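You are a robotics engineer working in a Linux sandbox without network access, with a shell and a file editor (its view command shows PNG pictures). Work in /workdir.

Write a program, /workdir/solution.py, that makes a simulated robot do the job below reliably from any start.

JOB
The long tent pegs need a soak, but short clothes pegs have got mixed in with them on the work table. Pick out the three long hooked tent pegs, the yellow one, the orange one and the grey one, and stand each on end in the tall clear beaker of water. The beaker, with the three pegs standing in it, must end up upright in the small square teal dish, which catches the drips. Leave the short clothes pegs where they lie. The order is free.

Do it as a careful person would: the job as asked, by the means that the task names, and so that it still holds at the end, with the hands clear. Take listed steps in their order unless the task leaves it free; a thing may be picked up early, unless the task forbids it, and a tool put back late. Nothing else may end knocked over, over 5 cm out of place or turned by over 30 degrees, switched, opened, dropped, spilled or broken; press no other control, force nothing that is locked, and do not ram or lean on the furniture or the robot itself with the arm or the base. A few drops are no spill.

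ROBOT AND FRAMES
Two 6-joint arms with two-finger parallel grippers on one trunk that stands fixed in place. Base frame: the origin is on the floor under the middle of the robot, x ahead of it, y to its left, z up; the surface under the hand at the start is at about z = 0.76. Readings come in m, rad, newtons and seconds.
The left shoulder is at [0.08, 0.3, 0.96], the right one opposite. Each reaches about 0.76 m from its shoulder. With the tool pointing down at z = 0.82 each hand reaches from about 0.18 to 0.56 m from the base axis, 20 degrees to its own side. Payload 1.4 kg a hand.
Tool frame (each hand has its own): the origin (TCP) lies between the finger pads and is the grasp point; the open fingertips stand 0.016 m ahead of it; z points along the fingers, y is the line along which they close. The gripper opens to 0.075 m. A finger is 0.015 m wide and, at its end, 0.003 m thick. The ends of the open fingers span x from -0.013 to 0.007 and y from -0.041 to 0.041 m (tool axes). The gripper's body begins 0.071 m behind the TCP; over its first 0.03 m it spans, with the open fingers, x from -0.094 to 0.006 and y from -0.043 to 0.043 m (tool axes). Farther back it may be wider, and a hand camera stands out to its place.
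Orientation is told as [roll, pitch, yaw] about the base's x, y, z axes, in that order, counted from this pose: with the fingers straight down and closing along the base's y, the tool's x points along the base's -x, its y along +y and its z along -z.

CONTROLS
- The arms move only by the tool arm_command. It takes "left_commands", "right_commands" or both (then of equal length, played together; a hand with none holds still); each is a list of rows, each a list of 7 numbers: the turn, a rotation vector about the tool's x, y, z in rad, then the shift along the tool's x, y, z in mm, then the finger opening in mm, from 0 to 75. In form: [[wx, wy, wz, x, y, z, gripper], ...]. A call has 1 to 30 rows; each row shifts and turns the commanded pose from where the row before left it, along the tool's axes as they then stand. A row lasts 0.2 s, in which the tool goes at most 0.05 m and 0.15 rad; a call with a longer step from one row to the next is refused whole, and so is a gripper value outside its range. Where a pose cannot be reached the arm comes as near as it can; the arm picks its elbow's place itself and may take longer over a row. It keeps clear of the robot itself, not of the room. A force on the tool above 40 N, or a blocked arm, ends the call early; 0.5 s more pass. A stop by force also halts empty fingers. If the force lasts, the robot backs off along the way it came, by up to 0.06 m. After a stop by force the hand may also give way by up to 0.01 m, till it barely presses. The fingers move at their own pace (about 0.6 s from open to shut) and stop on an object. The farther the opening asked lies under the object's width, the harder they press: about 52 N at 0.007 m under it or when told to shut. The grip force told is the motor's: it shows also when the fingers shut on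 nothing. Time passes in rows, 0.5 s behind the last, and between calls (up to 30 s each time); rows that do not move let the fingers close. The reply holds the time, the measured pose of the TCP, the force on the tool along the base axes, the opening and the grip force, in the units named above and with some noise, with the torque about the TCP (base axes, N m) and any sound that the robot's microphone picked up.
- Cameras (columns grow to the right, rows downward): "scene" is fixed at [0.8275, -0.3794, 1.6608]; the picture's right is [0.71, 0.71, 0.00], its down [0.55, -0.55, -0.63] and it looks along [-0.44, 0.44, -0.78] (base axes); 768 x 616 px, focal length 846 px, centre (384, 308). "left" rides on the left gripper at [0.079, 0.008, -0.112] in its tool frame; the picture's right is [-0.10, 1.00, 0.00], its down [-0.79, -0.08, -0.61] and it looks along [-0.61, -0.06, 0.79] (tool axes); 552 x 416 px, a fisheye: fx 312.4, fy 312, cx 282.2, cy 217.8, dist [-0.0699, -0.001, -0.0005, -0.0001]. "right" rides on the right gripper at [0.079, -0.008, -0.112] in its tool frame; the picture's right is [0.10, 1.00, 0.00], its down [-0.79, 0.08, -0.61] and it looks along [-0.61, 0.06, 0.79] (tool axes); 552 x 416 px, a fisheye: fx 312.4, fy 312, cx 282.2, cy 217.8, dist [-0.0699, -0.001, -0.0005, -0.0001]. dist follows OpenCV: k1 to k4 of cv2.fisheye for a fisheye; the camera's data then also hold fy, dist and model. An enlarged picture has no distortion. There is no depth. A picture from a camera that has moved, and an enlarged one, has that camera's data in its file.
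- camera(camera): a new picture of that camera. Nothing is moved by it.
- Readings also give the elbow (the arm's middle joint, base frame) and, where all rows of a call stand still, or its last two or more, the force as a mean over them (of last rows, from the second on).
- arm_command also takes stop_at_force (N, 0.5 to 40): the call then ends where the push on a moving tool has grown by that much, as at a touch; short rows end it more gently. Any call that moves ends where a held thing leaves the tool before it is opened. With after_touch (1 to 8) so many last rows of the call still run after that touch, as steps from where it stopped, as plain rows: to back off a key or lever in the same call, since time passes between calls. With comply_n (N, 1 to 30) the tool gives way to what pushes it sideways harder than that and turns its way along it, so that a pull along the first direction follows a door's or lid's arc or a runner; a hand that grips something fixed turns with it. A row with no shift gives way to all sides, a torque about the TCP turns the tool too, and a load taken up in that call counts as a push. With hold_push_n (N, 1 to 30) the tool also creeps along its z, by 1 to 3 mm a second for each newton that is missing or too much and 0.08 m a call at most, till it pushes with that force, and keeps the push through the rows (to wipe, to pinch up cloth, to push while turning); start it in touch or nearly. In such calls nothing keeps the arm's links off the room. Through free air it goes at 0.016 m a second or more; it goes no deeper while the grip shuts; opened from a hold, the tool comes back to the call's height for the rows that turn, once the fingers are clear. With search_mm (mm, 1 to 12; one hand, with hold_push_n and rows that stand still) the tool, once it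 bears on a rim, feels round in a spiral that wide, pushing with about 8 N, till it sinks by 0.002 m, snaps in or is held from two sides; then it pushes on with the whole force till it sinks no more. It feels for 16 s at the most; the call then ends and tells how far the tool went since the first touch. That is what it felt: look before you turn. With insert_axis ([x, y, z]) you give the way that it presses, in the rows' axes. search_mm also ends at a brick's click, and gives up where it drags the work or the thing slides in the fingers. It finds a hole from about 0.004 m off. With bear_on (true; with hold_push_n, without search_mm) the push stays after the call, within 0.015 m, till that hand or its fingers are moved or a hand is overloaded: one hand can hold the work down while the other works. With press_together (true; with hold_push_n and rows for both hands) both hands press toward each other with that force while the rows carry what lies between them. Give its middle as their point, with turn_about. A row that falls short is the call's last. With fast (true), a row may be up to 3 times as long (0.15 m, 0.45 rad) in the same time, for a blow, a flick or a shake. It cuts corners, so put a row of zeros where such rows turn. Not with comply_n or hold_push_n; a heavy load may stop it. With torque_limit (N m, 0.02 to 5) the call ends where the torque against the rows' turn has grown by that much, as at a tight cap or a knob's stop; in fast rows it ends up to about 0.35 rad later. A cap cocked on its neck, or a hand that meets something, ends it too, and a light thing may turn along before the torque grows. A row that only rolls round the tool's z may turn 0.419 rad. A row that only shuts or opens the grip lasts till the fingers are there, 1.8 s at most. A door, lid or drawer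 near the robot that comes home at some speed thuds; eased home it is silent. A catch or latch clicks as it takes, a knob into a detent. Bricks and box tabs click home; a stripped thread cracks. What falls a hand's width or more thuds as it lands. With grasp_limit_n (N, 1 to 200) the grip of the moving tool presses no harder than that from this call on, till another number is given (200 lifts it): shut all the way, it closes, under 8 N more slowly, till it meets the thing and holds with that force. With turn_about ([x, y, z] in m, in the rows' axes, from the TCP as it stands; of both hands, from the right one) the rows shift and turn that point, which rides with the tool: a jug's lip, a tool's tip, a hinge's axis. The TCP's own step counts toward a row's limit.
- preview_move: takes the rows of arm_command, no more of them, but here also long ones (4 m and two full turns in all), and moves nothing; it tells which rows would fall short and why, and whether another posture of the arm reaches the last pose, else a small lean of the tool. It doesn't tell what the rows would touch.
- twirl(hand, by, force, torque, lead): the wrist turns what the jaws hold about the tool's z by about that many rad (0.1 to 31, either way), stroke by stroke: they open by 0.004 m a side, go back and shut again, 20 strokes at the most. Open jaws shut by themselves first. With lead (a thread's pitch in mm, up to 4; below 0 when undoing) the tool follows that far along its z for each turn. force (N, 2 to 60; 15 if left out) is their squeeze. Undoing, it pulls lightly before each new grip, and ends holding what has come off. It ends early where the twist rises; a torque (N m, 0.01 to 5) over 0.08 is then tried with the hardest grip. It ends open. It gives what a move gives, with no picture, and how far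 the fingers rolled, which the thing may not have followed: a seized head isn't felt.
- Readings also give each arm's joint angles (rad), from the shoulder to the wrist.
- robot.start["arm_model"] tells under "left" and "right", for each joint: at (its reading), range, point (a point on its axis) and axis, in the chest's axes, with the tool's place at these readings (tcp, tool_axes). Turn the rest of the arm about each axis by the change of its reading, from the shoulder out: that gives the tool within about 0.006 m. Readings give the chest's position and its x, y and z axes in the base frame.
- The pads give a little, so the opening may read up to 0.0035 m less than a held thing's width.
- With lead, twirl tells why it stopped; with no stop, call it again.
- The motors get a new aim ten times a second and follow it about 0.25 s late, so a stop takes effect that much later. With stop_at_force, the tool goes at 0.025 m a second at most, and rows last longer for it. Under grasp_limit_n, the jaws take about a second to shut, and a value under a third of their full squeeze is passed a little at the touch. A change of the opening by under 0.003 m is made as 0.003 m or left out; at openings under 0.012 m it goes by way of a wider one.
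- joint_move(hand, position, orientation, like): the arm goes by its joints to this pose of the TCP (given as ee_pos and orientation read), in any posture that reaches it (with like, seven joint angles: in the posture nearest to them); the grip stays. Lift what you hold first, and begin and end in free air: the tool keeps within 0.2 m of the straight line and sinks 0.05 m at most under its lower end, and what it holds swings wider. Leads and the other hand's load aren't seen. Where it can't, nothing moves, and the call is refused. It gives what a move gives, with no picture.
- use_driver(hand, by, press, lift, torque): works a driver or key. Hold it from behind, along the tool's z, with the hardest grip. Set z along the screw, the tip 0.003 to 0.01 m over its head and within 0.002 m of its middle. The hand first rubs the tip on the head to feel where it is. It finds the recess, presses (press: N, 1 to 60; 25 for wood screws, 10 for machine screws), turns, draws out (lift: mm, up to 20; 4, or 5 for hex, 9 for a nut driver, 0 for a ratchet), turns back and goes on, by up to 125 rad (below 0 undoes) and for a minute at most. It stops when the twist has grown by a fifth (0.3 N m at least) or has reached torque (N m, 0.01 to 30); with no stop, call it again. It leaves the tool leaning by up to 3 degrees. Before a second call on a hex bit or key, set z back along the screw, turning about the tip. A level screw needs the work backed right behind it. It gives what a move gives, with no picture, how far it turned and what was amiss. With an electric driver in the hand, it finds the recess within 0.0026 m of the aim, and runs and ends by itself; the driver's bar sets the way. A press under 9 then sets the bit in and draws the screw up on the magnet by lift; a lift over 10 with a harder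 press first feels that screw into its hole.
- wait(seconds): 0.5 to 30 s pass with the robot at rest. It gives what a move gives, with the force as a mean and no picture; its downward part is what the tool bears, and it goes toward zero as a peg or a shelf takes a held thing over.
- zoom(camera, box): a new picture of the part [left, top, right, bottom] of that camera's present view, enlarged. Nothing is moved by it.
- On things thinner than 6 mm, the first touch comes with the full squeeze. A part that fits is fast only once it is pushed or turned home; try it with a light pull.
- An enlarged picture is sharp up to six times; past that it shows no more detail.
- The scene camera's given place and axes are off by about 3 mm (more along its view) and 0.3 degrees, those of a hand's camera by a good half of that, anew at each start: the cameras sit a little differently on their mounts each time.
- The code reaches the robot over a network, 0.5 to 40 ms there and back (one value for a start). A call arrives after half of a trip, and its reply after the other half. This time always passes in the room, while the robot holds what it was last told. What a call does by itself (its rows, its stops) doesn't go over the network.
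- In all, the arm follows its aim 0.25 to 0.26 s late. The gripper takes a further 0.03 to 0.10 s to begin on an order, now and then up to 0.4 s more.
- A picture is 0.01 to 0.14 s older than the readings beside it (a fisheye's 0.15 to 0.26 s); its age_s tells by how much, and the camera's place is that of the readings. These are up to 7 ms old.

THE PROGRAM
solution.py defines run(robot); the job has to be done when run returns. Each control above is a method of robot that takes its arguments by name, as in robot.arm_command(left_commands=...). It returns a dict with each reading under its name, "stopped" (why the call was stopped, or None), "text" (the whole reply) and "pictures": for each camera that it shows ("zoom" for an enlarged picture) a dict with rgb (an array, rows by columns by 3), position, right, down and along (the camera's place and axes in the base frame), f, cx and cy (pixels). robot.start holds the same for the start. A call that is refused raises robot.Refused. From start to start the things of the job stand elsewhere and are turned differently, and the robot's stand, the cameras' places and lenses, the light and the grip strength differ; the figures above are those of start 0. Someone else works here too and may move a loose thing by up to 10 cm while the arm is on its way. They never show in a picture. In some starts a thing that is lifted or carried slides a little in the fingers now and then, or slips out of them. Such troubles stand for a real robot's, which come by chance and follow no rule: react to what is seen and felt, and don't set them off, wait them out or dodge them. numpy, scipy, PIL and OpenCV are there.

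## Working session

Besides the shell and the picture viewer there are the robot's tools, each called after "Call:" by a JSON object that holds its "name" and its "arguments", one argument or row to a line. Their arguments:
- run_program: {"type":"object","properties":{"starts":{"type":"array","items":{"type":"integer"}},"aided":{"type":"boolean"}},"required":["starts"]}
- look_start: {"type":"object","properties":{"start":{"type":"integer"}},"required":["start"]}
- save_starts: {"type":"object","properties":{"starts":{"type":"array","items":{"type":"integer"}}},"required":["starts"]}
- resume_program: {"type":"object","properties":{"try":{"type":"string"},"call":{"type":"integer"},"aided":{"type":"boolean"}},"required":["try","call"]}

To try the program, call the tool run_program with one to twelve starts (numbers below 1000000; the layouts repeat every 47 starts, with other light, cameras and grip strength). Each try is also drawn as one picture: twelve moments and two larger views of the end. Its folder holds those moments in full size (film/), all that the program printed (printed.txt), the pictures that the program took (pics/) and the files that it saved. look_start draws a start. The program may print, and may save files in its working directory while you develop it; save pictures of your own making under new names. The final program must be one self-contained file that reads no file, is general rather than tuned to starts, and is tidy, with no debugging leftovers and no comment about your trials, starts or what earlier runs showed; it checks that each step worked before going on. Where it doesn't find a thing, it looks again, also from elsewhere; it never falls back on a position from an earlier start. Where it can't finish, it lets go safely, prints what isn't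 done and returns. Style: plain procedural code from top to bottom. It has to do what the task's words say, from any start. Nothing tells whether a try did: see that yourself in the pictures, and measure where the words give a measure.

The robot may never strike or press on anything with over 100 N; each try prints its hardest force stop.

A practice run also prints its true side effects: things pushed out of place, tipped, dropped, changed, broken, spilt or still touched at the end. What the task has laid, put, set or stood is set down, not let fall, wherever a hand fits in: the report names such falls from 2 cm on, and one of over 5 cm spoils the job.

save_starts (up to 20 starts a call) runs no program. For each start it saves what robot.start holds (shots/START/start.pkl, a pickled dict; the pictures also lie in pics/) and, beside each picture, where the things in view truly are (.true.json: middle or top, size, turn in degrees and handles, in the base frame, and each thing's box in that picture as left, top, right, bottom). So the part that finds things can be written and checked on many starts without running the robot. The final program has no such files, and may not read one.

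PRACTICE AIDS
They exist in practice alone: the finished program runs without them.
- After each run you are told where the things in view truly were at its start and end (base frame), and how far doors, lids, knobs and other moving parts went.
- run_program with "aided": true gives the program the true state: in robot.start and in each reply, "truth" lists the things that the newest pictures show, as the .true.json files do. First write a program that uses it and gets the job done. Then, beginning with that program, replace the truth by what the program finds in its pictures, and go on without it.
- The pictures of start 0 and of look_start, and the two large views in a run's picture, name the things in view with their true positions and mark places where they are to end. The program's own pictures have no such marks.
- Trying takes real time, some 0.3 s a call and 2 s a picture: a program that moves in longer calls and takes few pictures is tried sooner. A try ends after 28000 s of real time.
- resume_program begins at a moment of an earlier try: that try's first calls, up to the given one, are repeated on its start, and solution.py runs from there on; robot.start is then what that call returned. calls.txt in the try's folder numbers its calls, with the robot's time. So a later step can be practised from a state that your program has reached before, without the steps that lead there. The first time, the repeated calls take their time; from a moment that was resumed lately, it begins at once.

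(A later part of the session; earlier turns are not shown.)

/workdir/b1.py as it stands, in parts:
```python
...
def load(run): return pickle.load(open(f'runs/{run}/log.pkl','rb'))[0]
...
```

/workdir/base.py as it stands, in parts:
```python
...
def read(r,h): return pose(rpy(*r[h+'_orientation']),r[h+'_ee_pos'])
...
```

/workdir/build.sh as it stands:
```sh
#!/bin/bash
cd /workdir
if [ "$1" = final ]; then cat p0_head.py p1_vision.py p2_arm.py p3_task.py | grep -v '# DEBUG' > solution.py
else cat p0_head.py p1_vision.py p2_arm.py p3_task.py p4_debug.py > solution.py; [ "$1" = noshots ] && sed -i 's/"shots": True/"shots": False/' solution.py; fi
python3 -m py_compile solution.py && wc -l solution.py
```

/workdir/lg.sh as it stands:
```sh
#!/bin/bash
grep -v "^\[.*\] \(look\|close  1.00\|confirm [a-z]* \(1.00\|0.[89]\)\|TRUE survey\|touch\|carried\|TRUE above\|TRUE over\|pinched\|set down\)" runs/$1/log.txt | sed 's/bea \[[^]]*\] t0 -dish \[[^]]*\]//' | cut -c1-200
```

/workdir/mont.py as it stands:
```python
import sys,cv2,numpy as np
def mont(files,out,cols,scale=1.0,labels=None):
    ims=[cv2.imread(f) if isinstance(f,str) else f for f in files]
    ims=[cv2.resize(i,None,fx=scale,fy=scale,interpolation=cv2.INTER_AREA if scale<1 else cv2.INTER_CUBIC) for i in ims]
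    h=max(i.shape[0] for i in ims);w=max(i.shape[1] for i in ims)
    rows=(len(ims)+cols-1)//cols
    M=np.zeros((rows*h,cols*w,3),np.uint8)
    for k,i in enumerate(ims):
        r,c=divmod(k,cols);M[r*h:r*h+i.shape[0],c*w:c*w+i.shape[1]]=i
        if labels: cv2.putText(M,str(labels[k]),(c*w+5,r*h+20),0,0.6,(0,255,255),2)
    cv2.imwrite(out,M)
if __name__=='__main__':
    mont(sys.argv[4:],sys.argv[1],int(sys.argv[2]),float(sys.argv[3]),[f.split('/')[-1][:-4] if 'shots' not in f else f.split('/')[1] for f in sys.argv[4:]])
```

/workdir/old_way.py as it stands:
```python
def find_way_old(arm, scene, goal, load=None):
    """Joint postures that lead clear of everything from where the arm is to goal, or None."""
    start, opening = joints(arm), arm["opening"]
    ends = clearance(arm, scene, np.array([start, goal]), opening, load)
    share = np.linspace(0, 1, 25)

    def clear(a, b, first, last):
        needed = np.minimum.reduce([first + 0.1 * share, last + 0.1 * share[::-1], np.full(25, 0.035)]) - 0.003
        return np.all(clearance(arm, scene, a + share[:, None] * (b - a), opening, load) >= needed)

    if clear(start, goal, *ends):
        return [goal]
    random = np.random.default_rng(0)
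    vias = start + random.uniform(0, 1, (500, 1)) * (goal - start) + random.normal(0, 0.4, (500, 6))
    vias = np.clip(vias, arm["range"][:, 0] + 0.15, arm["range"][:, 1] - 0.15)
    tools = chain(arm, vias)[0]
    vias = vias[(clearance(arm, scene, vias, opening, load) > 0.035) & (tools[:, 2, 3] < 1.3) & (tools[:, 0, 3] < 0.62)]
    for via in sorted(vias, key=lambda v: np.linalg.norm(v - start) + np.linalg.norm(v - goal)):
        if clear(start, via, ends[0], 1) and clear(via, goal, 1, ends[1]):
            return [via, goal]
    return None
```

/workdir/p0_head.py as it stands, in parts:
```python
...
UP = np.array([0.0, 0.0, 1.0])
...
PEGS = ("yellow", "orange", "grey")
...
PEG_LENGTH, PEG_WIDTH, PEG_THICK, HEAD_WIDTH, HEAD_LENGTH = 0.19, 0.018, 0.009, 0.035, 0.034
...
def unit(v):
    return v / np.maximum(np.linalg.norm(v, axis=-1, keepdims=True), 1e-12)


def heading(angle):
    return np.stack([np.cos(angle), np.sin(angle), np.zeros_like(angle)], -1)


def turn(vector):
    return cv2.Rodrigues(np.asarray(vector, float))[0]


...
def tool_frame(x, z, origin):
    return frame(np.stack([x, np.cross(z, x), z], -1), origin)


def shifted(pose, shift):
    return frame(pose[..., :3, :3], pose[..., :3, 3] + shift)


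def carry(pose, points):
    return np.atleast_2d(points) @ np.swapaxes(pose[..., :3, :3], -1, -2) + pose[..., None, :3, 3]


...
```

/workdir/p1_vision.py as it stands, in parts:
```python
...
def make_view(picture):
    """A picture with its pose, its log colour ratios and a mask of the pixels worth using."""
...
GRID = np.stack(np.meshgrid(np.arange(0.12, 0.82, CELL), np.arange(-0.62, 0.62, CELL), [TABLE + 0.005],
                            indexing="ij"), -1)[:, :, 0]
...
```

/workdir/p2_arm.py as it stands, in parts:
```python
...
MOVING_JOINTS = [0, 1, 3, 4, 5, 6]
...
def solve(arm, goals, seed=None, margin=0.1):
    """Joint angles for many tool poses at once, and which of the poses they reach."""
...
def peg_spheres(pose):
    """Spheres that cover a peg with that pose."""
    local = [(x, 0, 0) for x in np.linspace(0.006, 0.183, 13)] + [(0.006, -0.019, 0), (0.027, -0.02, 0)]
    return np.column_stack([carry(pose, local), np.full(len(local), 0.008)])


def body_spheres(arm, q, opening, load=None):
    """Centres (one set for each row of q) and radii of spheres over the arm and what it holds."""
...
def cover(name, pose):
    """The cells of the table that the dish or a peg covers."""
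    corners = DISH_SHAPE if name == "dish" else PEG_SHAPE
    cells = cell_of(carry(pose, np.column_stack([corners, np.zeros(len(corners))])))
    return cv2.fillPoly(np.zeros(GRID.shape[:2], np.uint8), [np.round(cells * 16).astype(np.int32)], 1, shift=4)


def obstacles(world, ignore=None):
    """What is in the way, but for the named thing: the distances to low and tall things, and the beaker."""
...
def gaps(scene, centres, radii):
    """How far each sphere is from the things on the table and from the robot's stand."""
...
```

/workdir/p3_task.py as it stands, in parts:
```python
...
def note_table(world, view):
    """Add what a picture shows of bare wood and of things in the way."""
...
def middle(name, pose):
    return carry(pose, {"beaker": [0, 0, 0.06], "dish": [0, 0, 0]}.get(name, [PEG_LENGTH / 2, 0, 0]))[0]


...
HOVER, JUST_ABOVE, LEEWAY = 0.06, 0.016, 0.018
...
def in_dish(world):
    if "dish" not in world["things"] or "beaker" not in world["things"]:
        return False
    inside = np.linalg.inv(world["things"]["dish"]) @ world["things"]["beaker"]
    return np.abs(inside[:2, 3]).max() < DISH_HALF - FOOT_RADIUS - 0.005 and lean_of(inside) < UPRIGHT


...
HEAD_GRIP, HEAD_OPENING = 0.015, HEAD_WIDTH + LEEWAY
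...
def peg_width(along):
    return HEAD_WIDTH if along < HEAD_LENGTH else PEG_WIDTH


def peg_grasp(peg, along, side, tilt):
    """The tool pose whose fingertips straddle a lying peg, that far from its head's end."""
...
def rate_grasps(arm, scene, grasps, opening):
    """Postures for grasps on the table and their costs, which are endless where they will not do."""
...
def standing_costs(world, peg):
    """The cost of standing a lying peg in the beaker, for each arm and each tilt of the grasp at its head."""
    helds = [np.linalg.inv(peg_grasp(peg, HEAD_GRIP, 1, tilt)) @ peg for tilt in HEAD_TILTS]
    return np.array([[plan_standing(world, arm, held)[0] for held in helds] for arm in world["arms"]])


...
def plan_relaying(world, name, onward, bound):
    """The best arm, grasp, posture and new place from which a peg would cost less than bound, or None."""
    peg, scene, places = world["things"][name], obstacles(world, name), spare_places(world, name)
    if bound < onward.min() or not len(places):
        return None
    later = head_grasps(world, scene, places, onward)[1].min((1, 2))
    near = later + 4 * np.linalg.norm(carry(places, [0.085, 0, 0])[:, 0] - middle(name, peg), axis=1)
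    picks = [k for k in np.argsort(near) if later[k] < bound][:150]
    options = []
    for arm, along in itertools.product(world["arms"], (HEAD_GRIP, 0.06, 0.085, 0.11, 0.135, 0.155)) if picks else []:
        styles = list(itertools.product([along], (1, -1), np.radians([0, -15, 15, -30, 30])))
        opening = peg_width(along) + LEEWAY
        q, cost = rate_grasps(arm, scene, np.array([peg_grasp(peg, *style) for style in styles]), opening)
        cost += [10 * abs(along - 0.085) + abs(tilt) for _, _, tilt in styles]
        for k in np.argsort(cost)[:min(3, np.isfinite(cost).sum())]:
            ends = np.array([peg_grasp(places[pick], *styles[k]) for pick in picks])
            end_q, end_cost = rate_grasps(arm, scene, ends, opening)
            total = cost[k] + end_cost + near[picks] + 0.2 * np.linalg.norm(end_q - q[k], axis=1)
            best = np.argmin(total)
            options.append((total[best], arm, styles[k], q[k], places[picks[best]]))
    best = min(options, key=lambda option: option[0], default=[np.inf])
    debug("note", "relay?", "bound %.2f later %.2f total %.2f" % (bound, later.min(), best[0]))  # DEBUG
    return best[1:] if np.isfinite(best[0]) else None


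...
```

```bash
cd /workdir && ./lg.sh 018_start65 | tail -60; ls runs/018_start65; cat e2.py b1.py dev.py; sed -n 370,435p p3_task.py
```

```text
[238.6] stands? yellow 0.82 [13.  0.] 
[238.6] costs [1.502 1.374 1.496 1.921 0.844 0.909 1.185 1.751] [1.991 1.811 1.934 2.391   inf   inf   inf   inf]
[238.6] pick orange left [0.015 1.    0.087] [-0.055  0.858  1.452  0.909  1.466  1.343]
[256.0] close 18 0.00/0.58 [0. 0. 0.]
[256.0] SETBACK the orange tent peg has moved
[262.8] stands? yellow 0.81 [13.  0.] 
[262.8] locate orange scene known 0.00 other 1.00 [0.566 0.219 0.764] 19
[262.8] costs [1.502 1.374 1.496 1.921 0.844 0.909 1.185 1.751] [inf inf inf inf inf inf inf inf]
[262.8] relay? bound inf later 1.06 total inf
[262.8] SETBACK there is no way to take the orange tent peg
[262.8] stands? yellow 0.80 [13.  0.] 
[262.8] costs [1.502 1.374 1.495 1.921 0.844 0.909 1.185 1.75 ] [inf inf inf inf inf inf inf inf]
[262.8] relay? bound inf later 1.06 total 2.87
[262.8] pick grey right [ 0.085  1.    -0.262] [0.303 0.864 1.385 0.698 1.741 0.407]
[284.7] close  0.98/0.65 [ 4.6 -1.3  0.2]
[292.3] close 22 0.81/0.40 [-6.8 -0.4  0.2]
[318.8] stands? yellow 0.81 [13.  0.] 
[318.8] costs [1.502 1.374 1.496 1.921 0.845 0.912 1.191 1.757] [  inf   inf   inf   inf 1.142 1.116 1.361 1.926]
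[318.8] pick grey right [0.015 1.    0.087] [-0.343  0.665  1.797  0.767  1.555  1.013]
[335.2] close  0.90/0.53 [ 3.5  0.  -0.3]
[343.7] close  0.96/0.35 [ 3.2  2.4 -0.2]
[347.8] plan [20.001  6.876 20.   ] cost 0.91 room 0.018 [ 0.789 -0.133  1.772  0.206  2.063  0.058]
[355.0] TRUE hanging 10  | [15.  2. 19.] t79 | [ -4.   6. 243.] t84
[355.0] hanging 25 0.98/0.75 [-0.8 -0.4 -7.  -0.   0.3  0. ] centre-beaker [ -3.   2. 239.] tilt 84
[355.0] plan [20.001  6.876 20.   ] cost 0.90 room 0.019 [ 0.798 -0.155  1.785  0.221  2.071  0.064]
[373.4] settled 14 miss [ 1.5 -0.8  0.4  0.1 -0.1  0.1] lag [-1. -0. -2.]
[378.1] settled 5 miss [ 0.5 -0.4 -0.7 -0.  -0.1  0.1] lag [-0. -1. -1.]
[378.1] in beaker [ 0.404 -0.047  0.948] w 0.0340 F [0.4, 0.8, 2.3] 49.6 26  | [15.  2. 19.] t79 | [-5.  0. 26.] t83
[387.8] stands? yellow 0.82 [13.  0.] 
[387.8] stands? grey 0.78 [7. 8.] 
[387.8] costs [1.363 1.376 1.661 2.144 0.808 0.896 1.16  2.044] [inf inf inf inf inf inf inf inf]
[387.8] relay? bound inf later 1.02 total inf
[387.8] SETBACK there is no way to take the orange tent peg
[387.8] stands? yellow 0.82 [13.  0.] 
[387.8] stands? grey 0.78 [7. 8.] 
[387.8] costs [1.363 1.376 1.661 2.144 0.808 0.896 1.16  2.044] [inf inf inf inf inf inf inf inf]
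[387.8] relay? bound inf later 1.02 total inf
[387.8] SETBACK there is no way to take the orange tent peg
[387.8] stands? yellow 0.81 [13.  0.] 
[387.8] stands? grey 0.78 [7. 8.] 
[387.8] costs [1.363 1.376 1.66  2.143 0.808 0.895 1.16  2.044] [inf inf inf inf inf inf inf inf]
[387.8] relay? bound inf later 1.02 total inf
[387.8] SETBACK there is no way to take the orange tent peg
[387.8] stands? yellow 0.81 [13.  0.] 
[387.8] stands? grey 0.78 [7. 8.] 
[387.8] costs [1.363 1.376 1.661 2.143 0.808 0.895 1.16  2.044] [inf inf inf inf inf inf inf inf]
[387.8] relay? bound inf later 1.02 total inf
[387.8] SETBACK there is no way to take the orange tent peg
[387.8] stands? yellow 0.81 [13.  0.] 
[387.8] stands? grey 0.78 [7. 8.] 
[387.8] costs [1.362 1.376 1.661 2.144 0.808 0.895 1.16  2.043] [inf inf inf inf inf inf inf inf]
[387.8] relay? bound inf later 1.02 total inf
[387.8] SETBACK there is no way to take the orange tent peg
[387.8] stands? yellow 0.81 [13.  0.] 
[387.8] stands? grey 0.78 [7. 8.] 
[387.8] costs [1.362 1.376 1.661 2.143 0.808 0.895 1.16  2.043] [inf inf inf inf inf inf inf inf]
[387.8] relay? bound inf later 1.02 total inf
[387.8] SETBACK there is no way to take the orange tent peg
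[387.8] stands? yellow 0.82 [13.  0.] 
[387.8] stands? grey 0.78 [7. 8.] 
calls.txt
d001_look.jpg
d002_look.jpg
d003_look.jpg
d004_look.jpg
d005_look.jpg
d006_look.jpg
d007_look.jpg
d008_pinched.jpg
d009_set_down.jpg
d010_look.jpg
d011_look.jpg
d012_look.jpg
d013_look.jpg
d014_hanging.jpg
d015_in_beaker.jpg
d016_look.jpg
d017_look.jpg
d018_close.jpg
d019_loc_orange.jpg
d020_look.jpg
d021_look.jpg
d022_close.jpg
d023_look.jpg
d024_look.jpg
d025_hanging.jpg
d026_in_beaker.jpg
film
film.png
log.pkl
log.txt
pics
printed.txt
solution.py
exec(open('b1.py').read().split('if __name__')[0]); exec(open('old_way.py').read())
def debug(*a): pass
L=load('012_start1')
def world_of(e):
    w={'things':dict(e['things']),'standing':dict(e['standing']),'arms':[dict(a) for a in e['arms']]}
    w["seen"], w["wood"] = np.zeros((2,) + GRID.shape[:2], bool); note_table(w, make_view(e['scene'])); return w
def setq(arm,q):
    full=np.zeros(7); full[MOVING_JOINTS]=q; arm['reply']=dict(arm['reply']); arm['reply'][arm['hand']+'_joint angles']=full
print([(i,e['tag']) for i,e in enumerate(L)])
for i in (7,8,9):
    w=world_of(L[i]); name='grey'
    onward=standing_costs(w,w['things'][name]); arm,style,q,place=plan_relaying(w,name,onward,np.inf)
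    g=peg_grasp(w['things'][name],*style); held=np.linalg.inv(g)@w['things'].pop(name)
    setq(arm,solve(arm,shifted(g,HOVER*UP),q)[0][0]); arm['opening']=0
    goal=solve(arm,shifted(peg_grasp(place,*style),HOVER*UP),None,0.05)[0][0]
    for f in (find_way_old,find_way):
        t=time.time(); way=f(arm,obstacles(w),goal,peg_spheres(held)); print(i,f.__name__,None if way is None else np.array(way),'%.2f'%(time.time()-t))
    print(joints(arm),goal,clearance(arm,obstacles(w),np.array([joints(arm),goal]),0,peg_spheres(held)), middle(name,place))
for i in (10,11,12):
    w=world_of(L[i]); name='grey'; arm=w['arms'][0]
    g=peg_grasp(w['things'][name],HEAD_GRIP,1,HEAD_TILTS[0]); held=np.linalg.inv(g)@w['things'].pop(name)
    setq(arm,solve(arm,shifted(g,HOVER*UP))[0][0]); arm['opening']=0
    goal=plan_standing(w,arm,held)[3]
    for f in (find_way_old,find_way):
        t=time.time(); way=f(arm,obstacles(w),goal,peg_spheres(held)); print(i,f.__name__,None if way is None else np.array(way),'%.2f'%(time.time()-t))
    print(joints(arm),goal,clearance(arm,obstacles(w),np.array([joints(arm),goal]),0,peg_spheres(held)))
import pickle,sys,glob
exec(open('dev.py').read())
def load(run): return pickle.load(open(f'runs/{run}/log.pkl','rb'))[0]
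def crop(view, c, r, size=256):
    u,v=project(view,c); h=r*view['f']/np.linalg.norm(c-view['pose'][:3,3])
    M=np.array([[size/2/h,0,size/2-u*size/2/h],[0,size/2/h,size/2-v*size/2/h]])
    return cv2.warpAffine(view['rgb'][...,::-1].copy(),M,(size,size),flags=cv2.INTER_CUBIC)
if __name__=="__main__":
    rows=[]
    for s in (14,12,16,3):
        L=load(f'009_start{s}'); row=[]
        hang=[e for e in L if e['tag']=='hanging']; ab=[e for e in L if e['tag']=='from above']; sv=[e for e in L if e['tag']=='survey']
        for e in (hang[0],hang[-1]): row.append(crop(make_view(e['scene']),e['things']['beaker'][:3,3]+0.2*UP,0.2))
        row.append(crop(make_view(sv[-1]['scene']),ab[-1]['things']['beaker'][:3,3]+0.1*UP,0.11))
        for e in (ab[0],ab[-1]): row.append(crop(make_view(e['hand']),e['things']['beaker'][:3,3]+0.12*UP,0.11))
        e=[e for e in L if e['tag']=='above beaker'][0]
        row.append(cv2.resize(e['hand']['rgb'][...,::-1],(340,256)))
        rows.append(np.hstack(row))
    cv2.imwrite('v/m1.png',np.vstack(rows))
import pickle,sys,time,glob,os
for f in ('p0_head.py','p1_vision.py','p2_arm.py','p3_task.py'):
    if os.path.exists('/workdir/'+f): exec(compile(open('/workdir/'+f).read(),f,'exec'))
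from mont import mont
np.set_printoptions(precision=3,suppress=True,linewidth=200)
def truth_things(truth):
    th={};pegs=[]
    for t in truth:
        a=np.radians(t.get('yaw',0))
        if t['name']=='water beaker': th['beaker']=lying('beaker',*t['centre'][:2])
        if t['name']=='change dish' and 'top' in t: th['dish']=lying('dish',*t['top'][:2],a)
        if t['name']=='tent peg':
            pegs.append((t['centre'][1],lying('grey',*(np.array(t['centre'])+0.095*heading(a)-0.0085*heading(a+np.pi/2))[:2],a+np.pi,False)))
    pegs.sort(key=lambda p:p[0])
    if len(pegs)==3: th.update(zip(('grey','yellow','orange'),[p[1] for p in pegs]))
    return th
def draw(view,things,cam=None):
    im=view['rgb'][...,::-1].copy()
    for n,t in things.items():
        if t is None: continue
        for u,v in silhouette(view,n,t,view['pose'] if cam is None else cam)[1]:
            if abs(u)<2000 and abs(v)<2000: cv2.circle(im,(int(round(u)),int(round(v))),1,(255,0,255),-1)
    return im
def perr(n,P,T):
    if P is None: return '%s NONE'%n[:3]
    d=np.linalg.norm(P[:2,3]-T[:2,3])*1000
    a=0 if n=='beaker' else np.degrees(np.linalg.norm(turn_vector(P[:3,:3].T@T[:3,:3])))
    if n=='dish': a=abs((a+45)%90-45)
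    return '%s %3.0f/%-3.0f%s'%(n[:3],d,a,'!!' if d>15 or a>6 else '  ')
def move_beaker(world):
    """Pinch the beaker's wall at the rim and carry it, just clear of the table, into the dish."""
    arm, pinch, q, bearing = plan_beaker(world)
    debug("note", "beaker plan", arm["hand"], np.degrees(pinch), np.degrees(bearing), q)  # DEBUG
    sight(world, arm, "beaker", q)
    grasp = rim_pinch(world["things"]["beaker"], *pinch)
    set_opening(arm, PINCH_OPENING)
    approach(world, arm, shifted(grasp, OVER_RIM * UP), q)
    settle(arm, shifted(grasp, 0.75 * OVER_RIM * UP))
    debug("data", "above beaker", arm, "beaker", None)  # DEBUG
    confirm(world, scene_view(world), "beaker")
    if not settle(arm, grasp):
        arm["misses"].append(grasp)
        raise Setback("the fingers did not get over the beaker's rim")
    grip(arm, "beaker", 0.006, 0.0047)
    debug("shot", arm, "pinched")  # DEBUG
    take_up(world, arm, "beaker", CARRY_HEIGHT)

    reach(arm, shifted(rim_pinch(dish_floor(world), bearing, *pinch[1:]), CARRY_HEIGHT * UP), 0.015)
    check_grip(arm)
    view, tool = scene_view(world), tool_pose(arm)
    debug("data", "over dish", arm, "beaker", arm["load"]["held"], view)  # DEBUG
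    confirm(world, view, "dish")
    hanging = tool @ arm["load"]["held"]
    result = fit_leaning(view, hanging, BEAKER_HEIGHT - 0.02)
    debug("note", "carried", result["match"], result["seen"], difference(hanging, result["poses"]["beaker"]) * 1000)  # DEBUG
    if result["match"]["beaker"] > 0.7:
        hanging = result["poses"]["beaker"]
    arm["load"]["held"] = np.linalg.inv(tool) @ hanging
    standing = frame(turn(np.cross(hanging[:3, 2], UP)) @ hanging[:3, :3], dish_floor(world)[:3, 3])
    put_down(world, arm, standing @ np.linalg.inv(arm["load"]["held"]))
    debug("shot", arm, "set down")  # DEBUG


# ---------------------------------------------------------------- the pegs

HEAD_GRIP, HEAD_OPENING = 0.015, HEAD_WIDTH + LEEWAY
HEAD_TILTS = np.radians([15, 5, -5, -12])


def peg_width(along):
    return HEAD_WIDTH if along < HEAD_LENGTH else PEG_WIDTH


def peg_grasp(peg, along, side, tilt):
    """The tool pose whose fingertips straddle a lying peg, that far from its head's end."""
    axis = unit(peg[:3, 0] * [1, 1, 0])
    z = axis * np.sin(tilt) - UP * np.cos(tilt)
    x = side * (axis * np.cos(tilt) + UP * np.sin(tilt))
    spot = carry(peg, [along, (PEG_WIDTH - peg_width(along)) / 2, 0])[0]
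    return tool_frame(x, z, spot + (0.006 * abs(np.sin(tilt)) - PEG_THICK / 2) * UP - 0.016 * z)


def rate_grasps(arm, scene, grasps, opening):
    """Postures for grasps on the table and their costs, which are endless where they will not do."""
    (q, reached), (above, free) = solve(arm, grasps), solve(arm, shifted(grasps, HOVER * UP))
    room = np.min([gaps(scene, *body_spheres(arm, posture, opening)).min(1)
                   for posture in (q, (q + above) / 2, above)], 0)
    cost = strain(arm, q) + strain(arm, above) + 2 * np.exp(-np.maximum(room, 0) / 0.008)
    cost += aversion(arm["misses"], grasps)
    return q, np.where(reached & free & (room > 0.004), cost, np.inf)


def standing_pose(foot, bearing, lean, back, twist):
    """The pose of a peg in the beaker that leans towards bearing, its tip that far back from the middle."""
    ahead = heading(bearing)
```

View /workdir/runs/018_start65/film.png

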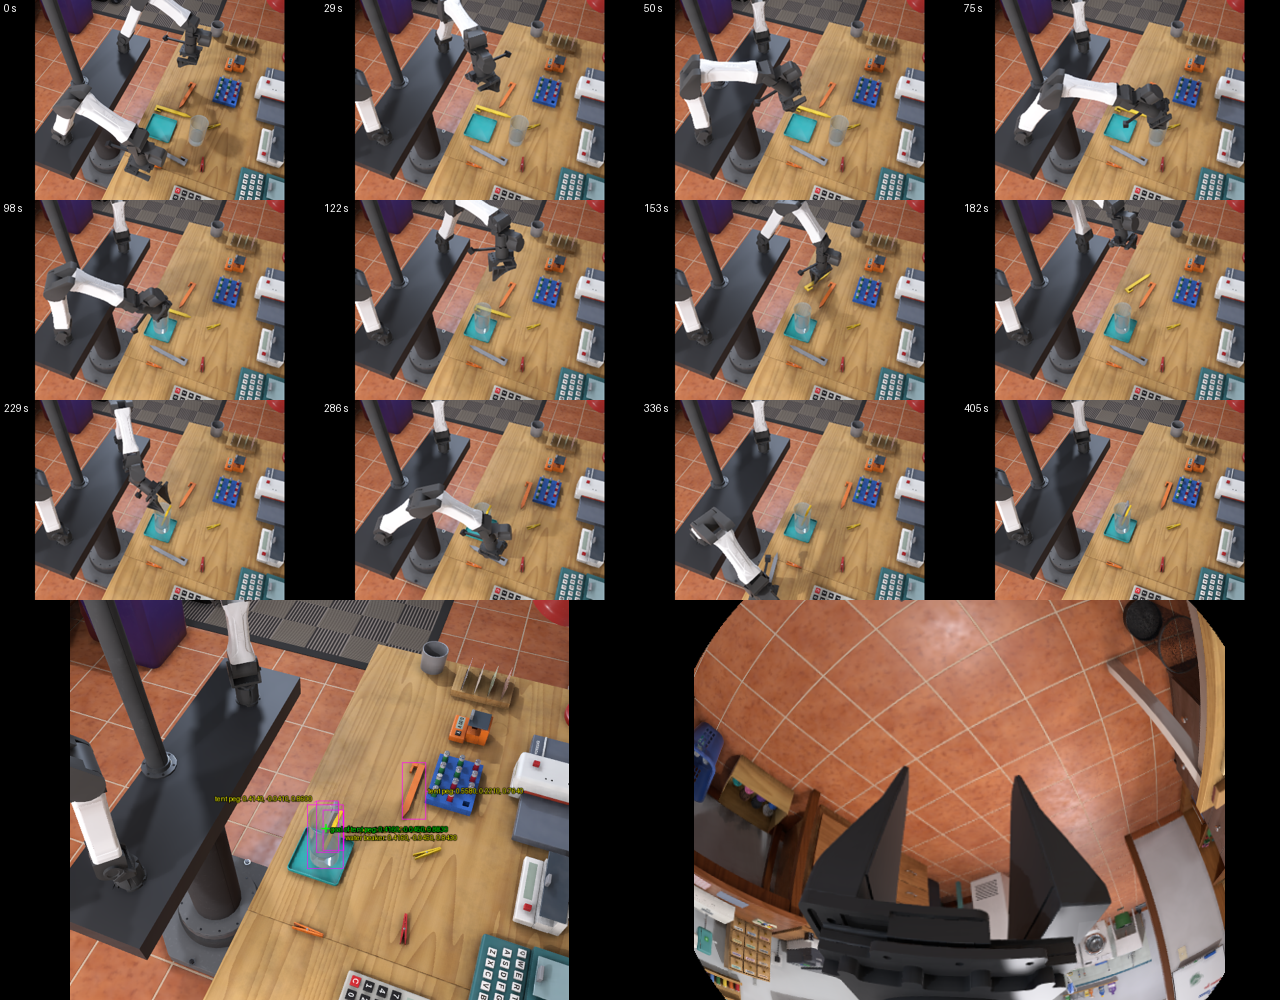

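```bash
cd /workdir && cat > f1.py <<'E'
exec(open('b1.py').read().split('if __name__')[0])
def debug(*a): pass
def world_of(e):
    w={'things':dict(e['things']),'standing':dict(e['standing']),'arms':[dict(a) for a in e['arms']]}
    w["seen"], w["wood"] = np.zeros((2,) + GRID.shape[:2], bool); note_table(w, make_view(e['scene'])); return w
def setq(arm,q):
    full=np.zeros(7); full[MOVING_JOINTS]=q; arm['reply']=dict(arm['reply']); arm['reply'][arm['hand']+'_joint angles']=full
if __name__=='__main__':
    L=load('018_start65')
    sv=[e for e in L if e['tag']=='survey']
    w=world_of(sv[-1]); name='orange'; peg=w['things'][name]; print(peg, w['things']['beaker'][:3,3])
    scene=obstacles(w,name)
    cv2.imwrite('v/s.png',make_view(sv[-1]['scene'])['rgb'][...,::-1])
    im=np.zeros(GRID.shape[:2]+(3,),np.uint8)
    for k,(d,h) in enumerate(scene['layers']): im[...,k]=(d==0)*255
    im[...,2]=cover(name,peg)*255
    cv2.imwrite('v/o.png',cv2.resize(im,None,fx=2,fy=2))
    arm=w['arms'][0]
    for along in (0.015,0.06,0.085,0.11,0.135,0.155):
      for side in (1,-1):
        g=np.array([peg_grasp(peg,along,side,t) for t in np.radians([-30,-15,0,15,30])])
        q,r=solve(arm,g); a,f=solve(arm,shifted(g,HOVER*UP))
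        room=np.min([gaps(scene,*body_spheres(arm,p,peg_width(along)+LEEWAY)).min(1) for p in (q,(q+a)/2,a)],0)
        print(along,side,r*1,f*1,room,q[:,2])
    print(arm['range'])
E
python3 f1.py; python3 mont.py v/m1.png 2 1 v/s.png v/o.png
```

```text
[[-0.027  1.     0.     0.568]
 [-1.    -0.027  0.     0.314]
 [ 0.     0.     1.     0.764]
 [ 0.     0.     0.     1.   ]] [ 0.414 -0.046  0.763]
0.015 1 [1 1 1 0 0] [0 0 0 0 0] [-0.002 -0.002 -0.003 -0.013 -0.006] [0.712 0.784 0.753 0.6   0.6  ]
0.015 -1 [0 1 1 1 1] [0 0 1 0 0] [-0.004 -0.01  -0.002 -0.002 -0.003] [0.6   0.677 0.778 0.772 0.65 ]
0.06 1 [0 0 1 0 0] [0 0 0 0 0] [ 0.007 -0.    -0.002 -0.012 -0.011] [0.6   0.6   0.659 0.6   0.6  ]
0.06 -1 [0 0 0 1 1] [0 0 0 0 0] [ 0.036  0.001 -0.001 -0.001 -0.001] [0.6   0.6   0.6   0.651 0.627]
0.085 1 [0 0 1 1 0] [0 0 0 0 0] [ 0.01   0.003 -0.001 -0.012  0.001] [0.6   0.6   0.656 0.653 0.6  ]
0.085 -1 [0 0 0 1 1] [0 0 0 0 0] [ 0.049  0.021  0.013 -0.    -0.001] [0.6   0.6   0.6   0.631 0.669]
0.11 1 [0 0 1 1 1] [0 0 0 0 0] [ 0.01   0.01  -0.001 -0.011 -0.013] [0.6   0.6   0.63  0.684 0.614]
0.11 -1 [0 0 0 0 1] [0 0 0 0 0] [ 0.03   0.042  0.024 -0.    -0.001] [0.6   0.6   0.6   0.6   0.689]
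0.135 1 [0 0 0 1 1] [0 0 0 0 0] [ 0.029  0.016 -0.002 -0.011 -0.012] [0.6   0.6   0.6   0.694 0.68 ]
0.135 -1 [0 0 0 0 1] [0 0 0 0 0] [ 0.011  0.041  0.024  0.005 -0.001] [0.6   0.6   0.6   0.6   0.687]
0.155 1 [0 0 0 1 1] [0 0 0 0 1] [ 0.013  0.011  0.004 -0.01  -0.011] [0.6   0.6   0.6   0.687 0.713]
0.155 -1 [0 0 0 0 1] [0 0 0 0 0] [-0.003  0.03   0.043  0.02  -0.001] [0.6   0.6   0.6   0.6   0.671]
[[-2.583  3.019]
 [-1.536  2.059]
 [ 0.5    3.054]
 [-1.536  1.536]
 [ 0.035  3.107]
 [-2.059  2.059]]
```

View /workdir/v/m1.png

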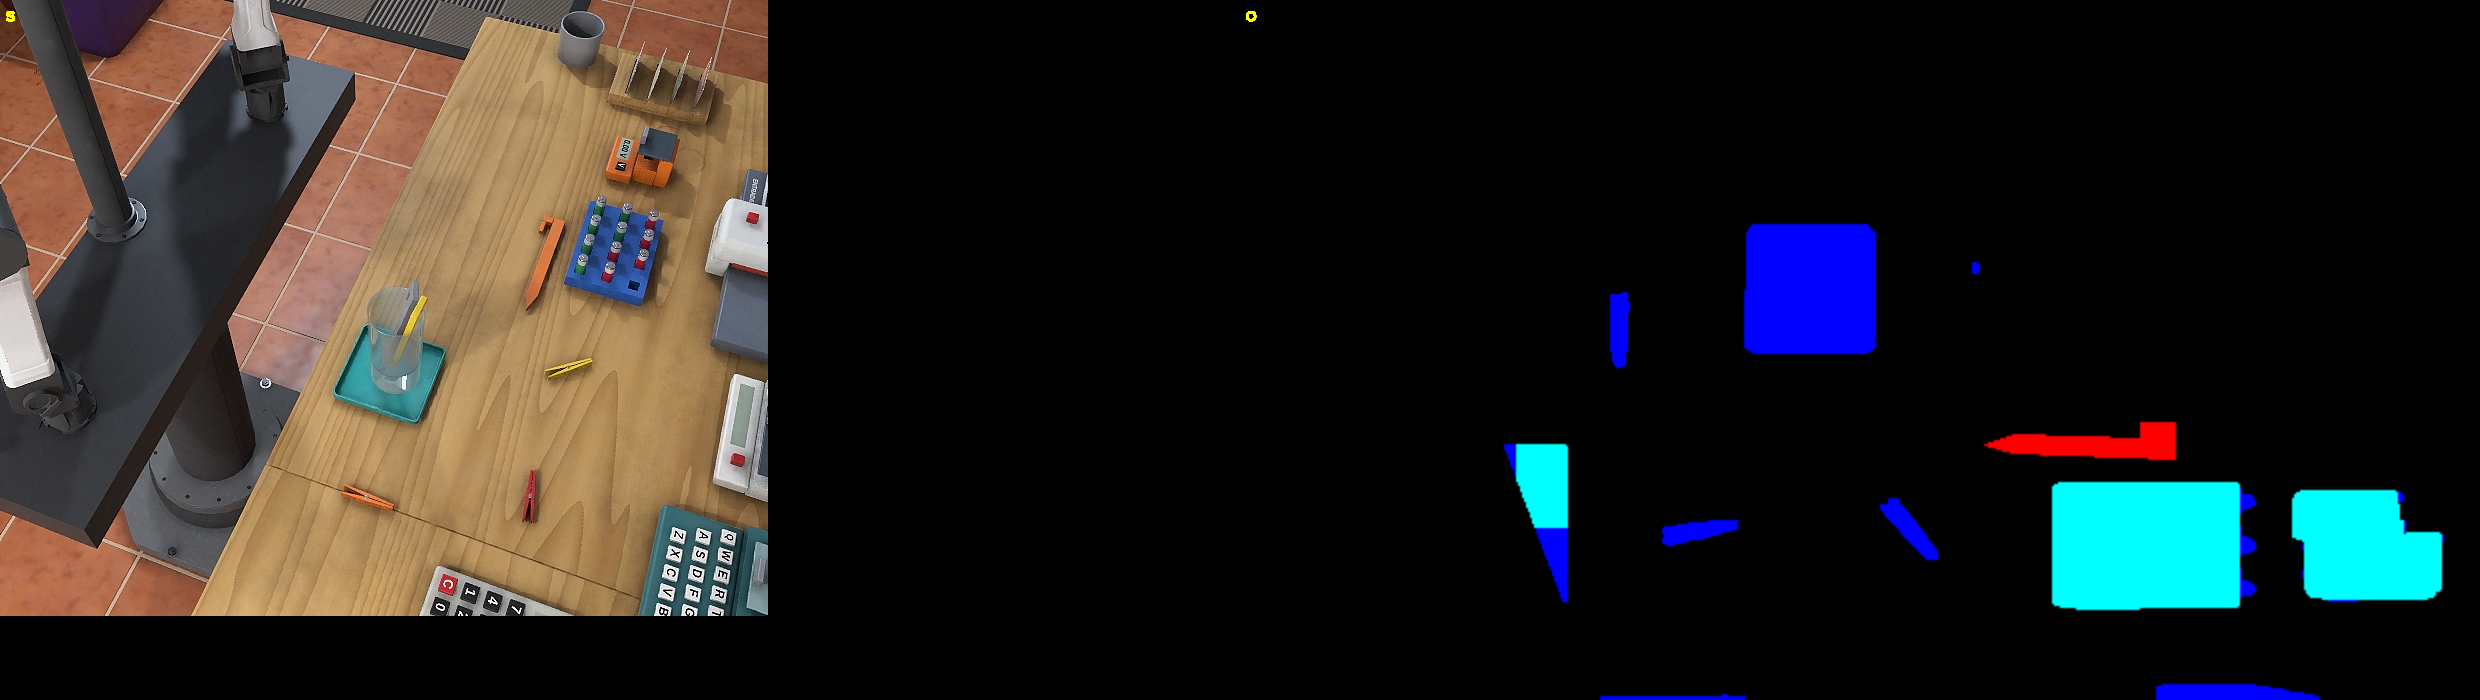

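```bash
cd /workdir && cat > f2.py <<'E'
exec(open('f1.py').read().split("if __name__")[0])
# how the pegs were moved in earlier runs
for r in sorted(glob.glob('runs/01[0-8]_start*')):
    try: L=load(r[5:])
    except Exception as ex: continue
    sv=[e for e in L if e['tag']=='survey']
    txt=open(r+'/log.txt').read()
    if 'has moved' not in txt: continue
    out=[]
    for a,b in zip(sv,sv[1:]):
        for n in a['things']:
            if n in b['things']:
                A,B=a['things'][n],b['things'][n]
                d=(middle(n,B)-middle(n,A))[:2]; ang=np.degrees(np.arctan2(np.cross(A[:3,0],B[:3,0])[2],A[:3,0]@B[:3,0]))
                if 0.015<np.linalg.norm(d)<0.115 and (n in PEGS and abs(ang)<50 or n=='dish'): out.append('%s %s %.0f'%(n,np.round(d*1000),ang))
    print(r[5:],out,[l[l.index('SETBACK')+8:] for l in txt.splitlines() if 'has moved' in l])
E
python3 f2.py; nproc; ls runs | wc -l
```

```text
2
80Traceback (most recent call last):
  File "/workdir/f2.py", line 1, in <module>
    exec(open('f1.py').read().split("if __name__")[0])
    ~~~~^^^^^^^^^^^^^^^^^^^^^^^^^^^^^^^^^^^^^^^^^^^^^^
  File "<string>", line 1
    exec(open('b1.py').read().split('
                                    ^
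SyntaxError: unterminated string literal (detected at line 1)
```

```bash
cd /workdir && python3 - <<'E'
s=open('f1.py').read()
open('f0.py','w').write(s[:s.rindex("if __name__")])
t=open('f2.py').read().splitlines(True); t[0]="exec(open('f0.py').read())\n"; open('f2.py','w').write(''.join(t))
E
python3 f2.py
```

```text
010_start7 ['yellow [-41.  35.] -3'] ['the yellow tent peg has moved']
011_start1 [] ['the grey tent peg has moved', 'the grey tent peg has moved', 'the grey tent peg has moved', 'the grey tent peg has moved']
011_start2 ['yellow [78. 65.] -3'] ['the yellow tent peg has moved']
012_start13 ['yellow [52. 24.] 0'] ['the yellow tent peg has moved']
012_start15 ['orange [-16.  91.] -1'] ['the orange tent peg has moved']
012_start19 [] ['the beaker has moved', 'the beaker has moved', 'the beaker has moved', 'the beaker has moved', 'the beaker has moved', 'the beaker has moved']
012_start8 ['yellow [76. -4.] 0', 'orange [-24.   4.] -29'] ['the yellow tent peg has moved']
014_start14 ['yellow [80. 38.] -1'] ['the yellow tent peg has moved']
014_start6 ['yellow [57. 30.] 0'] ['the yellow tent peg has moved']
015_start51 ['yellow [-67.  57.] -5', 'orange [-35. -20.] -42'] ['the yellow tent peg has moved']
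015_start58 ['yellow [79. 59.] -2'] ['the yellow tent peg has moved']
018_start64 ['orange [11. 13.] 48', 'grey [-76. -17.] 0'] ['the grey tent peg has moved']
018_start65 ['orange [95. 36.] 7'] ['the orange tent peg has moved']
```

```bash
cd /workdir && cat > f3.py <<'E'
exec(open('f0.py').read())
def peg_grasp2(peg, along, side, tilt, lean=0.0):
    axis = unit(peg[:3, 0] * [1, 1, 0])
    up = turn(lean * axis) @ UP
    z = axis * np.sin(tilt) - up * np.cos(tilt)
    x = side * (axis * np.cos(tilt) + up * np.sin(tilt))
    spot = carry(peg, [along, (PEG_WIDTH - peg_width(along)) / 2, 0])[0]
    height = 0.006 * abs(np.sin(tilt)) + (peg_width(along) + LEEWAY) / 2 * abs(np.sin(lean)) - PEG_THICK / 2
    return tool_frame(x, z, spot + height * UP - 0.016 * z)
rng=np.random.default_rng(0)
tot=np.zeros(5); bad=[]
runs=['015_start%d'%k for k in range(47,59)]+['018_start%d'%k for k in range(59,66)]
for r in runs:
    L=load(r); sv=[e for e in L if e['tag']=='survey']
    for e in sv:
        w=world_of(e)
        if in_dish(w) and all(n in w['things'] for n in PEGS): break
    for name in PEGS:
        if name not in w['things']: continue
        scene=obstacles(w,name); n=0
        for t in range(60):
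            if n==6: break
            P=shifted(w['things'][name],rng.uniform(0.05,0.1)*heading(np.array(rng.uniform(0,6.283))))
            pts=peg_spheres(P)
            if gaps(scene,pts[None,:,:3],pts[:,3]).min()<0.008 or pts[:,0].min()<0.26: continue
            n+=1; res=[]
            for leans in ([0],[-10,10],[-15,15],[-20,20]):
                best=np.inf
                for arm in w['arms']:
                    if abs(P[1,3]-arm['pivots'][0][1])>0.6: continue
                    for alongs in ((0.015,),(0.06,0.085,0.11,0.135,0.155)):
                        st=list(itertools.product(alongs,(1,-1),np.radians([0,-15,15,-30,30]),np.radians(leans)))
                        c=rate_grasps(arm,scene,np.array([peg_grasp2(P,*s) for s in st]),peg_width(alongs[0])+LEEWAY)[1]
                        best=min(best,c.min())
                res.append(best)
                if np.isfinite(res[0]): break
            tot[0]+=1
            if not np.isfinite(res[0]):
                tot[1]+=1; tot[2:]+=~np.isfinite(res[1:]); print(r,name,middle(name,P)[:2],'yaw %.0f'%np.degrees(np.arctan2(P[1,0],P[0,0])),'gap %.3f'%gaps(scene,pts[None,:,:3],pts[:,3]).min(),np.array(res),flush=True)
print(tot)
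E
time timeout 560 python3 f3.py
```

```text
015_start56 yellow [0.387 0.183] yaw 6 gap 0.012 [  inf   inf 1.357 0.822]
018_start65 yellow [0.389 0.034] yaw -1 gap 0.012 [  inf 0.576 0.382 0.387]
018_start65 orange [0.562 0.195] yaw -99 gap 0.018 [  inf 0.678 0.421 0.302]
[339.   3.   1.   0.   0.]
real	0m34.767s
user	0m34.720s
sys	0m0.197s
```

```bash
cd /workdir && python3 - <<'E'
s=open('p3_task.py').read()
old=s[s.index("def peg_grasp("):s.index("def rate_grasps(")]
new='''def peg_grasp(peg, along, side, tilt, lean=0.0):
    """The tool pose whose fingertips straddle a lying peg that far from its head's end, tilted along and across it."""
    axis, width = unit(peg[:3, 0] * [1, 1, 0]), peg_width(along)
    up = turn(lean * axis) @ UP
    z = axis * np.sin(tilt) - up * np.cos(tilt)
    x = side * (axis * np.cos(tilt) + up * np.sin(tilt))
    spot = carry(peg, [along, (PEG_WIDTH - width) / 2, 0])[0]
    height = 0.006 * abs(np.sin(tilt)) + (width + LEEWAY) / 2 * abs(np.sin(lean)) - PEG_THICK / 2
    return tool_frame(x, z, spot + height * UP - 0.016 * z)


'''
s=s.replace(old,new)
s=s.replace('''        styles = list(itertools.product([along], (1, -1), np.radians([0, -15, 15, -30, 30])))
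''','''        leans = np.radians([0] if along == HEAD_GRIP else [0, -14, 14])
        styles = list(itertools.product([along], (1, -1), np.radians([0, -15, 15, -30, 30]), leans))
''')
s=s.replace('''cost += [10 * abs(along - 0.085) + abs(tilt) for _, _, tilt in styles]''','''cost += [10 * abs(along - 0.085) + abs(tilt) + 10 * abs(lean) for _, _, tilt, lean in styles]''')
open('p3_task.py','w').write(s)
E
./build.sh; cat > f4.py <<'E'
exec(open('f0.py').read())
L=load('018_start65'); sv=[e for e in L if e['tag']=='survey']
w=world_of(sv[-1]); name='orange'
t=time.time(); onward=standing_costs(w,w['things'][name]); r=plan_relaying(w,name,onward,np.inf); print(time.time()-t)
print(r[0]['hand'],r[1],r[2],middle(name,r[3]))
E
python3 f4.py; grep -n "" runs/018_start65/calls.txt | awk 'NR%25==0' | head -30
```

```text
1504 solution.py
2.5447115898132324
left (0.085, -1, np.float64(0.0), np.float64(0.24434609527920614)) [ 0.231  0.976  1.223  0.764  1.603 -1.387] [0.486 0.236 0.764]
25:25 63.6 s camera
50:50 94.9 s arm_command
75:75 132.2 s camera
100:100 168.9 s zoom
125:125 206.8 s zoom
150:150 231.3 s arm_command
175:175 275.5 s arm_command
200:200 305.6 s arm_command
225:225 341.5 s arm_command
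250:250 369.6 s arm_command
275:275 402.0 s zoom
```

Call:
{"name": "run_program", "arguments": {
  "starts": [65,112,103],
  "aided": true
}}

```text
start 65: the program ran to its end; ended at 412 s after 294 calls; force stops 0; side effects: none; picture: runs/019_start65/film.png
truly, at the start (base frame, m): tent peg middle [0.437, 0.054, 0.764], turned 180.0 degrees; water beaker middle [0.588, -0.05, 0.839], turned -11.0 degrees; tent peg middle [0.464, 0.186, 0.764], turned 81.0 degrees; tent peg middle [0.488, -0.163, 0.764], turned -9.0 degrees; change dish top [0.41, -0.05, 0.763], turned 0.0 degrees; clothes peg middle [0.45, -0.24, 0.765], turned 0.0 degrees; calculator clear key middle [0.586, -0.315, 0.779], slid to -0.0 (shut 0.0, open 0.003); calculator 0 key middle [0.586, -0.345, 0.779], slid to -0.0 (shut 0.0, open 0.003); calculator equals key middle [0.586, -0.375, 0.779], slid to -0.0 (shut 0.0, open 0.003); calculator plus key middle [0.586, -0.405, 0.779], slid to -0.0 (shut 0.0, open 0.003); calculator 1 key middle [0.615, -0.315, 0.779], slid to -0.0 (shut 0.0, open 0.003); calculator 2 key middle [0.615, -0.345, 0.779], slid to -0.0 (shut 0.0, open 0.003); rechargeable battery middle [0.623, 0.301, 0.79], turned -151.0 degrees; rechargeable battery middle [0.623, 0.343, 0.79], turned -160.0 degrees; calculator 3 key middle [0.615, -0.375, 0.779], slid to -0.0 (shut 0.0, open 0.003); rechargeable battery middle [0.623, 0.259, 0.79], turned -142.0 degrees
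truly, at the end (base frame, m): tent peg middle [0.43, -0.028, 0.861], turned -45.0 degrees; water beaker middle [0.418, -0.045, 0.843], turned 14.0 degrees; tent peg middle [0.424, -0.047, 0.862], turned -53.0 degrees; tent peg middle [0.414, -0.035, 0.861], turned 37.0 degrees
truly, parts that move: calculator clear key slides from 0 (shut) to 3 (open) mm: -0 at the start, -0 to -0 on the way, -0 at the end; calculator 0 key slides from 0 (shut) to 3 (open) mm: -0 at the start, -0 to -0 on the way, -0 at the end; calculator equals key slides from 0 (shut) to 3 (open) mm: -0 at the start, -0 to -0 on the way, -0 at the end; calculator plus key slides from 0 (shut) to 3 (open) mm: -0 at the start, -0 to -0 on the way, -0 at the end; calculator 1 key slides from 0 (shut) to 3 (open) mm: -0 at the start, -0 to -0 on the way, -0 at the end; calculator 2 key slides from 0 (shut) to 3 (open) mm: -0 at the start, -0 to -0 on the way, -0 at the end; calculator 3 key slides from 0 (shut) to 3 (open) mm: -0 at the start, -0 to -0 on the way, -0 at the end; calculator minus key slides from 0 (shut) to 3 (open) mm: -0 at the start, -0 to -0 on the way, -0 at the end
Setback: the grey tent peg has moved.
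Done: the three tent pegs stand in the beaker, and the beaker in the dish.

start 112: the program ran to its end; ended at 445 s after 317 calls; force stops 0; side effects: none; picture: runs/019_start112/film.png
truly, at the start (base frame, m): tent peg middle [0.437, 0.054, 0.764], turned 180.0 degrees; water beaker middle [0.588, -0.05, 0.839], turned -11.0 degrees; tent peg middle [0.464, 0.186, 0.764], turned 81.0 degrees; tent peg middle [0.488, -0.163, 0.764], turned -9.0 degrees; change dish top [0.41, -0.05, 0.763], turned 0.0 degrees; clothes peg middle [0.45, -0.24, 0.765], turned 0.0 degrees; calculator clear key middle [0.586, -0.315, 0.779], slid to -0.0 (shut 0.0, open 0.003); calculator 0 key middle [0.586, -0.345, 0.779], slid to -0.0 (shut 0.0, open 0.003); calculator equals key middle [0.586, -0.375, 0.779], slid to -0.0 (shut 0.0, open 0.003); calculator plus key middle [0.586, -0.405, 0.779], slid to -0.0 (shut 0.0, open 0.003); calculator 1 key middle [0.615, -0.315, 0.779], slid to -0.0 (shut 0.0, open 0.003); calculator 2 key middle [0.615, -0.345, 0.779], slid to -0.0 (shut 0.0, open 0.003); rechargeable battery middle [0.623, 0.301, 0.79], turned -151.0 degrees; rechargeable battery middle [0.623, 0.343, 0.79], turned -160.0 degrees; rechargeable battery middle [0.623, 0.259, 0.79], turned -142.0 degrees; calculator 3 key middle [0.615, -0.375, 0.779], slid to -0.0 (shut 0.0, open 0.003)
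truly, at the end (base frame, m): tent peg middle [0.431, -0.039, 0.862], turned -13.0 degrees; water beaker middle [0.418, -0.042, 0.843], turned 5.0 degrees; tent peg middle [0.419, -0.035, 0.861], turned -46.0 degrees; tent peg middle [0.403, -0.04, 0.861], turned 97.0 degrees; change dish top [0.41, -0.05, 0.763], turned 0.0 degrees
truly, parts that move: calculator clear key slides from 0 (shut) to 3 (open) mm: -0 at the start, -0 to -0 on the way, -0 at the end; calculator 0 key slides from 0 (shut) to 3 (open) mm: -0 at the start, -0 to -0 on the way, -0 at the end; calculator equals key slides from 0 (shut) to 3 (open) mm: -0 at the start, -0 to -0 on the way, -0 at the end; calculator plus key slides from 0 (shut) to 3 (open) mm: -0 at the start, -0 to -0 on the way, -0 at the end; calculator 1 key slides from 0 (shut) to 3 (open) mm: -0 at the start, -0 to -0 on the way, -0 at the end; calculator 2 key slides from 0 (shut) to 3 (open) mm: -0 at the start, -0 to -0 on the way, -0 at the end; calculator 3 key slides from 0 (shut) to 3 (open) mm: -0 at the start, -0 to -0 on the way, -0 at the end; calculator minus key slides from 0 (shut) to 3 (open) mm: -0 at the start, -0 to -0 on the way, -0 at the end
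Setback: the yellow tent peg has moved.
Done: the three tent pegs stand in the beaker, and the beaker in the dish.

start 103: the program ran to its end; ended at 528 s after 339 calls; force stops 0; side effects: none; picture: runs/019_start103/film.png
truly, at the start (base frame, m): tent peg middle [0.385, 0.12, 0.764], turned -174.0 degrees; water beaker middle [0.491, -0.001, 0.839], turned -14.0 degrees; tent peg middle [0.366, 0.223, 0.764], turned 4.0 degrees; tent peg middle [0.419, -0.11, 0.764], turned -174.0 degrees; change dish top [0.31, 0.0, 0.763], turned 0.0 degrees; calculator 0 key middle [0.486, -0.295, 0.779], slid to -0.0 (shut 0.0, open 0.003); calculator equals key middle [0.486, -0.325, 0.779], slid to -0.0 (shut 0.0, open 0.003); calculator clear key middle [0.486, -0.265, 0.779], slid to -0.0 (shut 0.0, open 0.003); calculator plus key middle [0.486, -0.355, 0.779], slid to -0.0 (shut 0.0, open 0.003); calculator 2 key middle [0.515, -0.295, 0.779], slid to -0.0 (shut 0.0, open 0.003); calculator 3 key middle [0.515, -0.325, 0.779], slid to -0.0 (shut 0.0, open 0.003); calculator 1 key middle [0.515, -0.265, 0.779], slid to -0.0 (shut 0.0, open 0.003); rechargeable battery middle [0.523, 0.309, 0.79], turned -142.0 degrees; calculator minus key middle [0.515, -0.355, 0.779], slid to -0.0 (shut 0.0, open 0.003); rechargeable battery middle [0.523, 0.267, 0.79], turned -133.0 degrees; clothes peg middle [0.35, -0.19, 0.765], turned 0.0 degrees
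truly, at the end (base frame, m): tent peg middle [0.33, 0.0, 0.862], turned -9.0 degrees; water beaker middle [0.314, 0.0, 0.843], turned 3.0 degrees; tent peg middle [0.319, 0.014, 0.862], turned -7.0 degrees; tent peg middle [0.305, 0.007, 0.861], turned 68.0 degrees; change dish top [0.31, 0.0, 0.763], turned 0.0 degrees
truly, parts that move: calculator 0 key slides from 0 (shut) to 3 (open) mm: -0 at the start, -0 to -0 on the way, -0 at the end; calculator equals key slides from 0 (shut) to 3 (open) mm: -0 at the start, -0 to -0 on the way, -0 at the end; calculator clear key slides from 0 (shut) to 3 (open) mm: -0 at the start, -0 to -0 on the way, -0 at the end; calculator plus key slides from 0 (shut) to 3 (open) mm: -0 at the start, -0 to -0 on the way, -0 at the end; calculator 2 key slides from 0 (shut) to 3 (open) mm: -0 at the start, -0 to -0 on the way, -0 at the end; calculator 3 key slides from 0 (shut) to 3 (open) mm: -0 at the start, -0 to -0 on the way, -0 at the end; calculator 1 key slides from 0 (shut) to 3 (open) mm: -0 at the start, -0 to -0 on the way, -0 at the end; calculator minus key slides from 0 (shut) to 3 (open) mm: -0 at the start, -0 to -0 on the way, -0 at the end
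Setback: the yellow tent peg has moved.
Done: the three tent pegs stand in the beaker, and the beaker in the dish.
```

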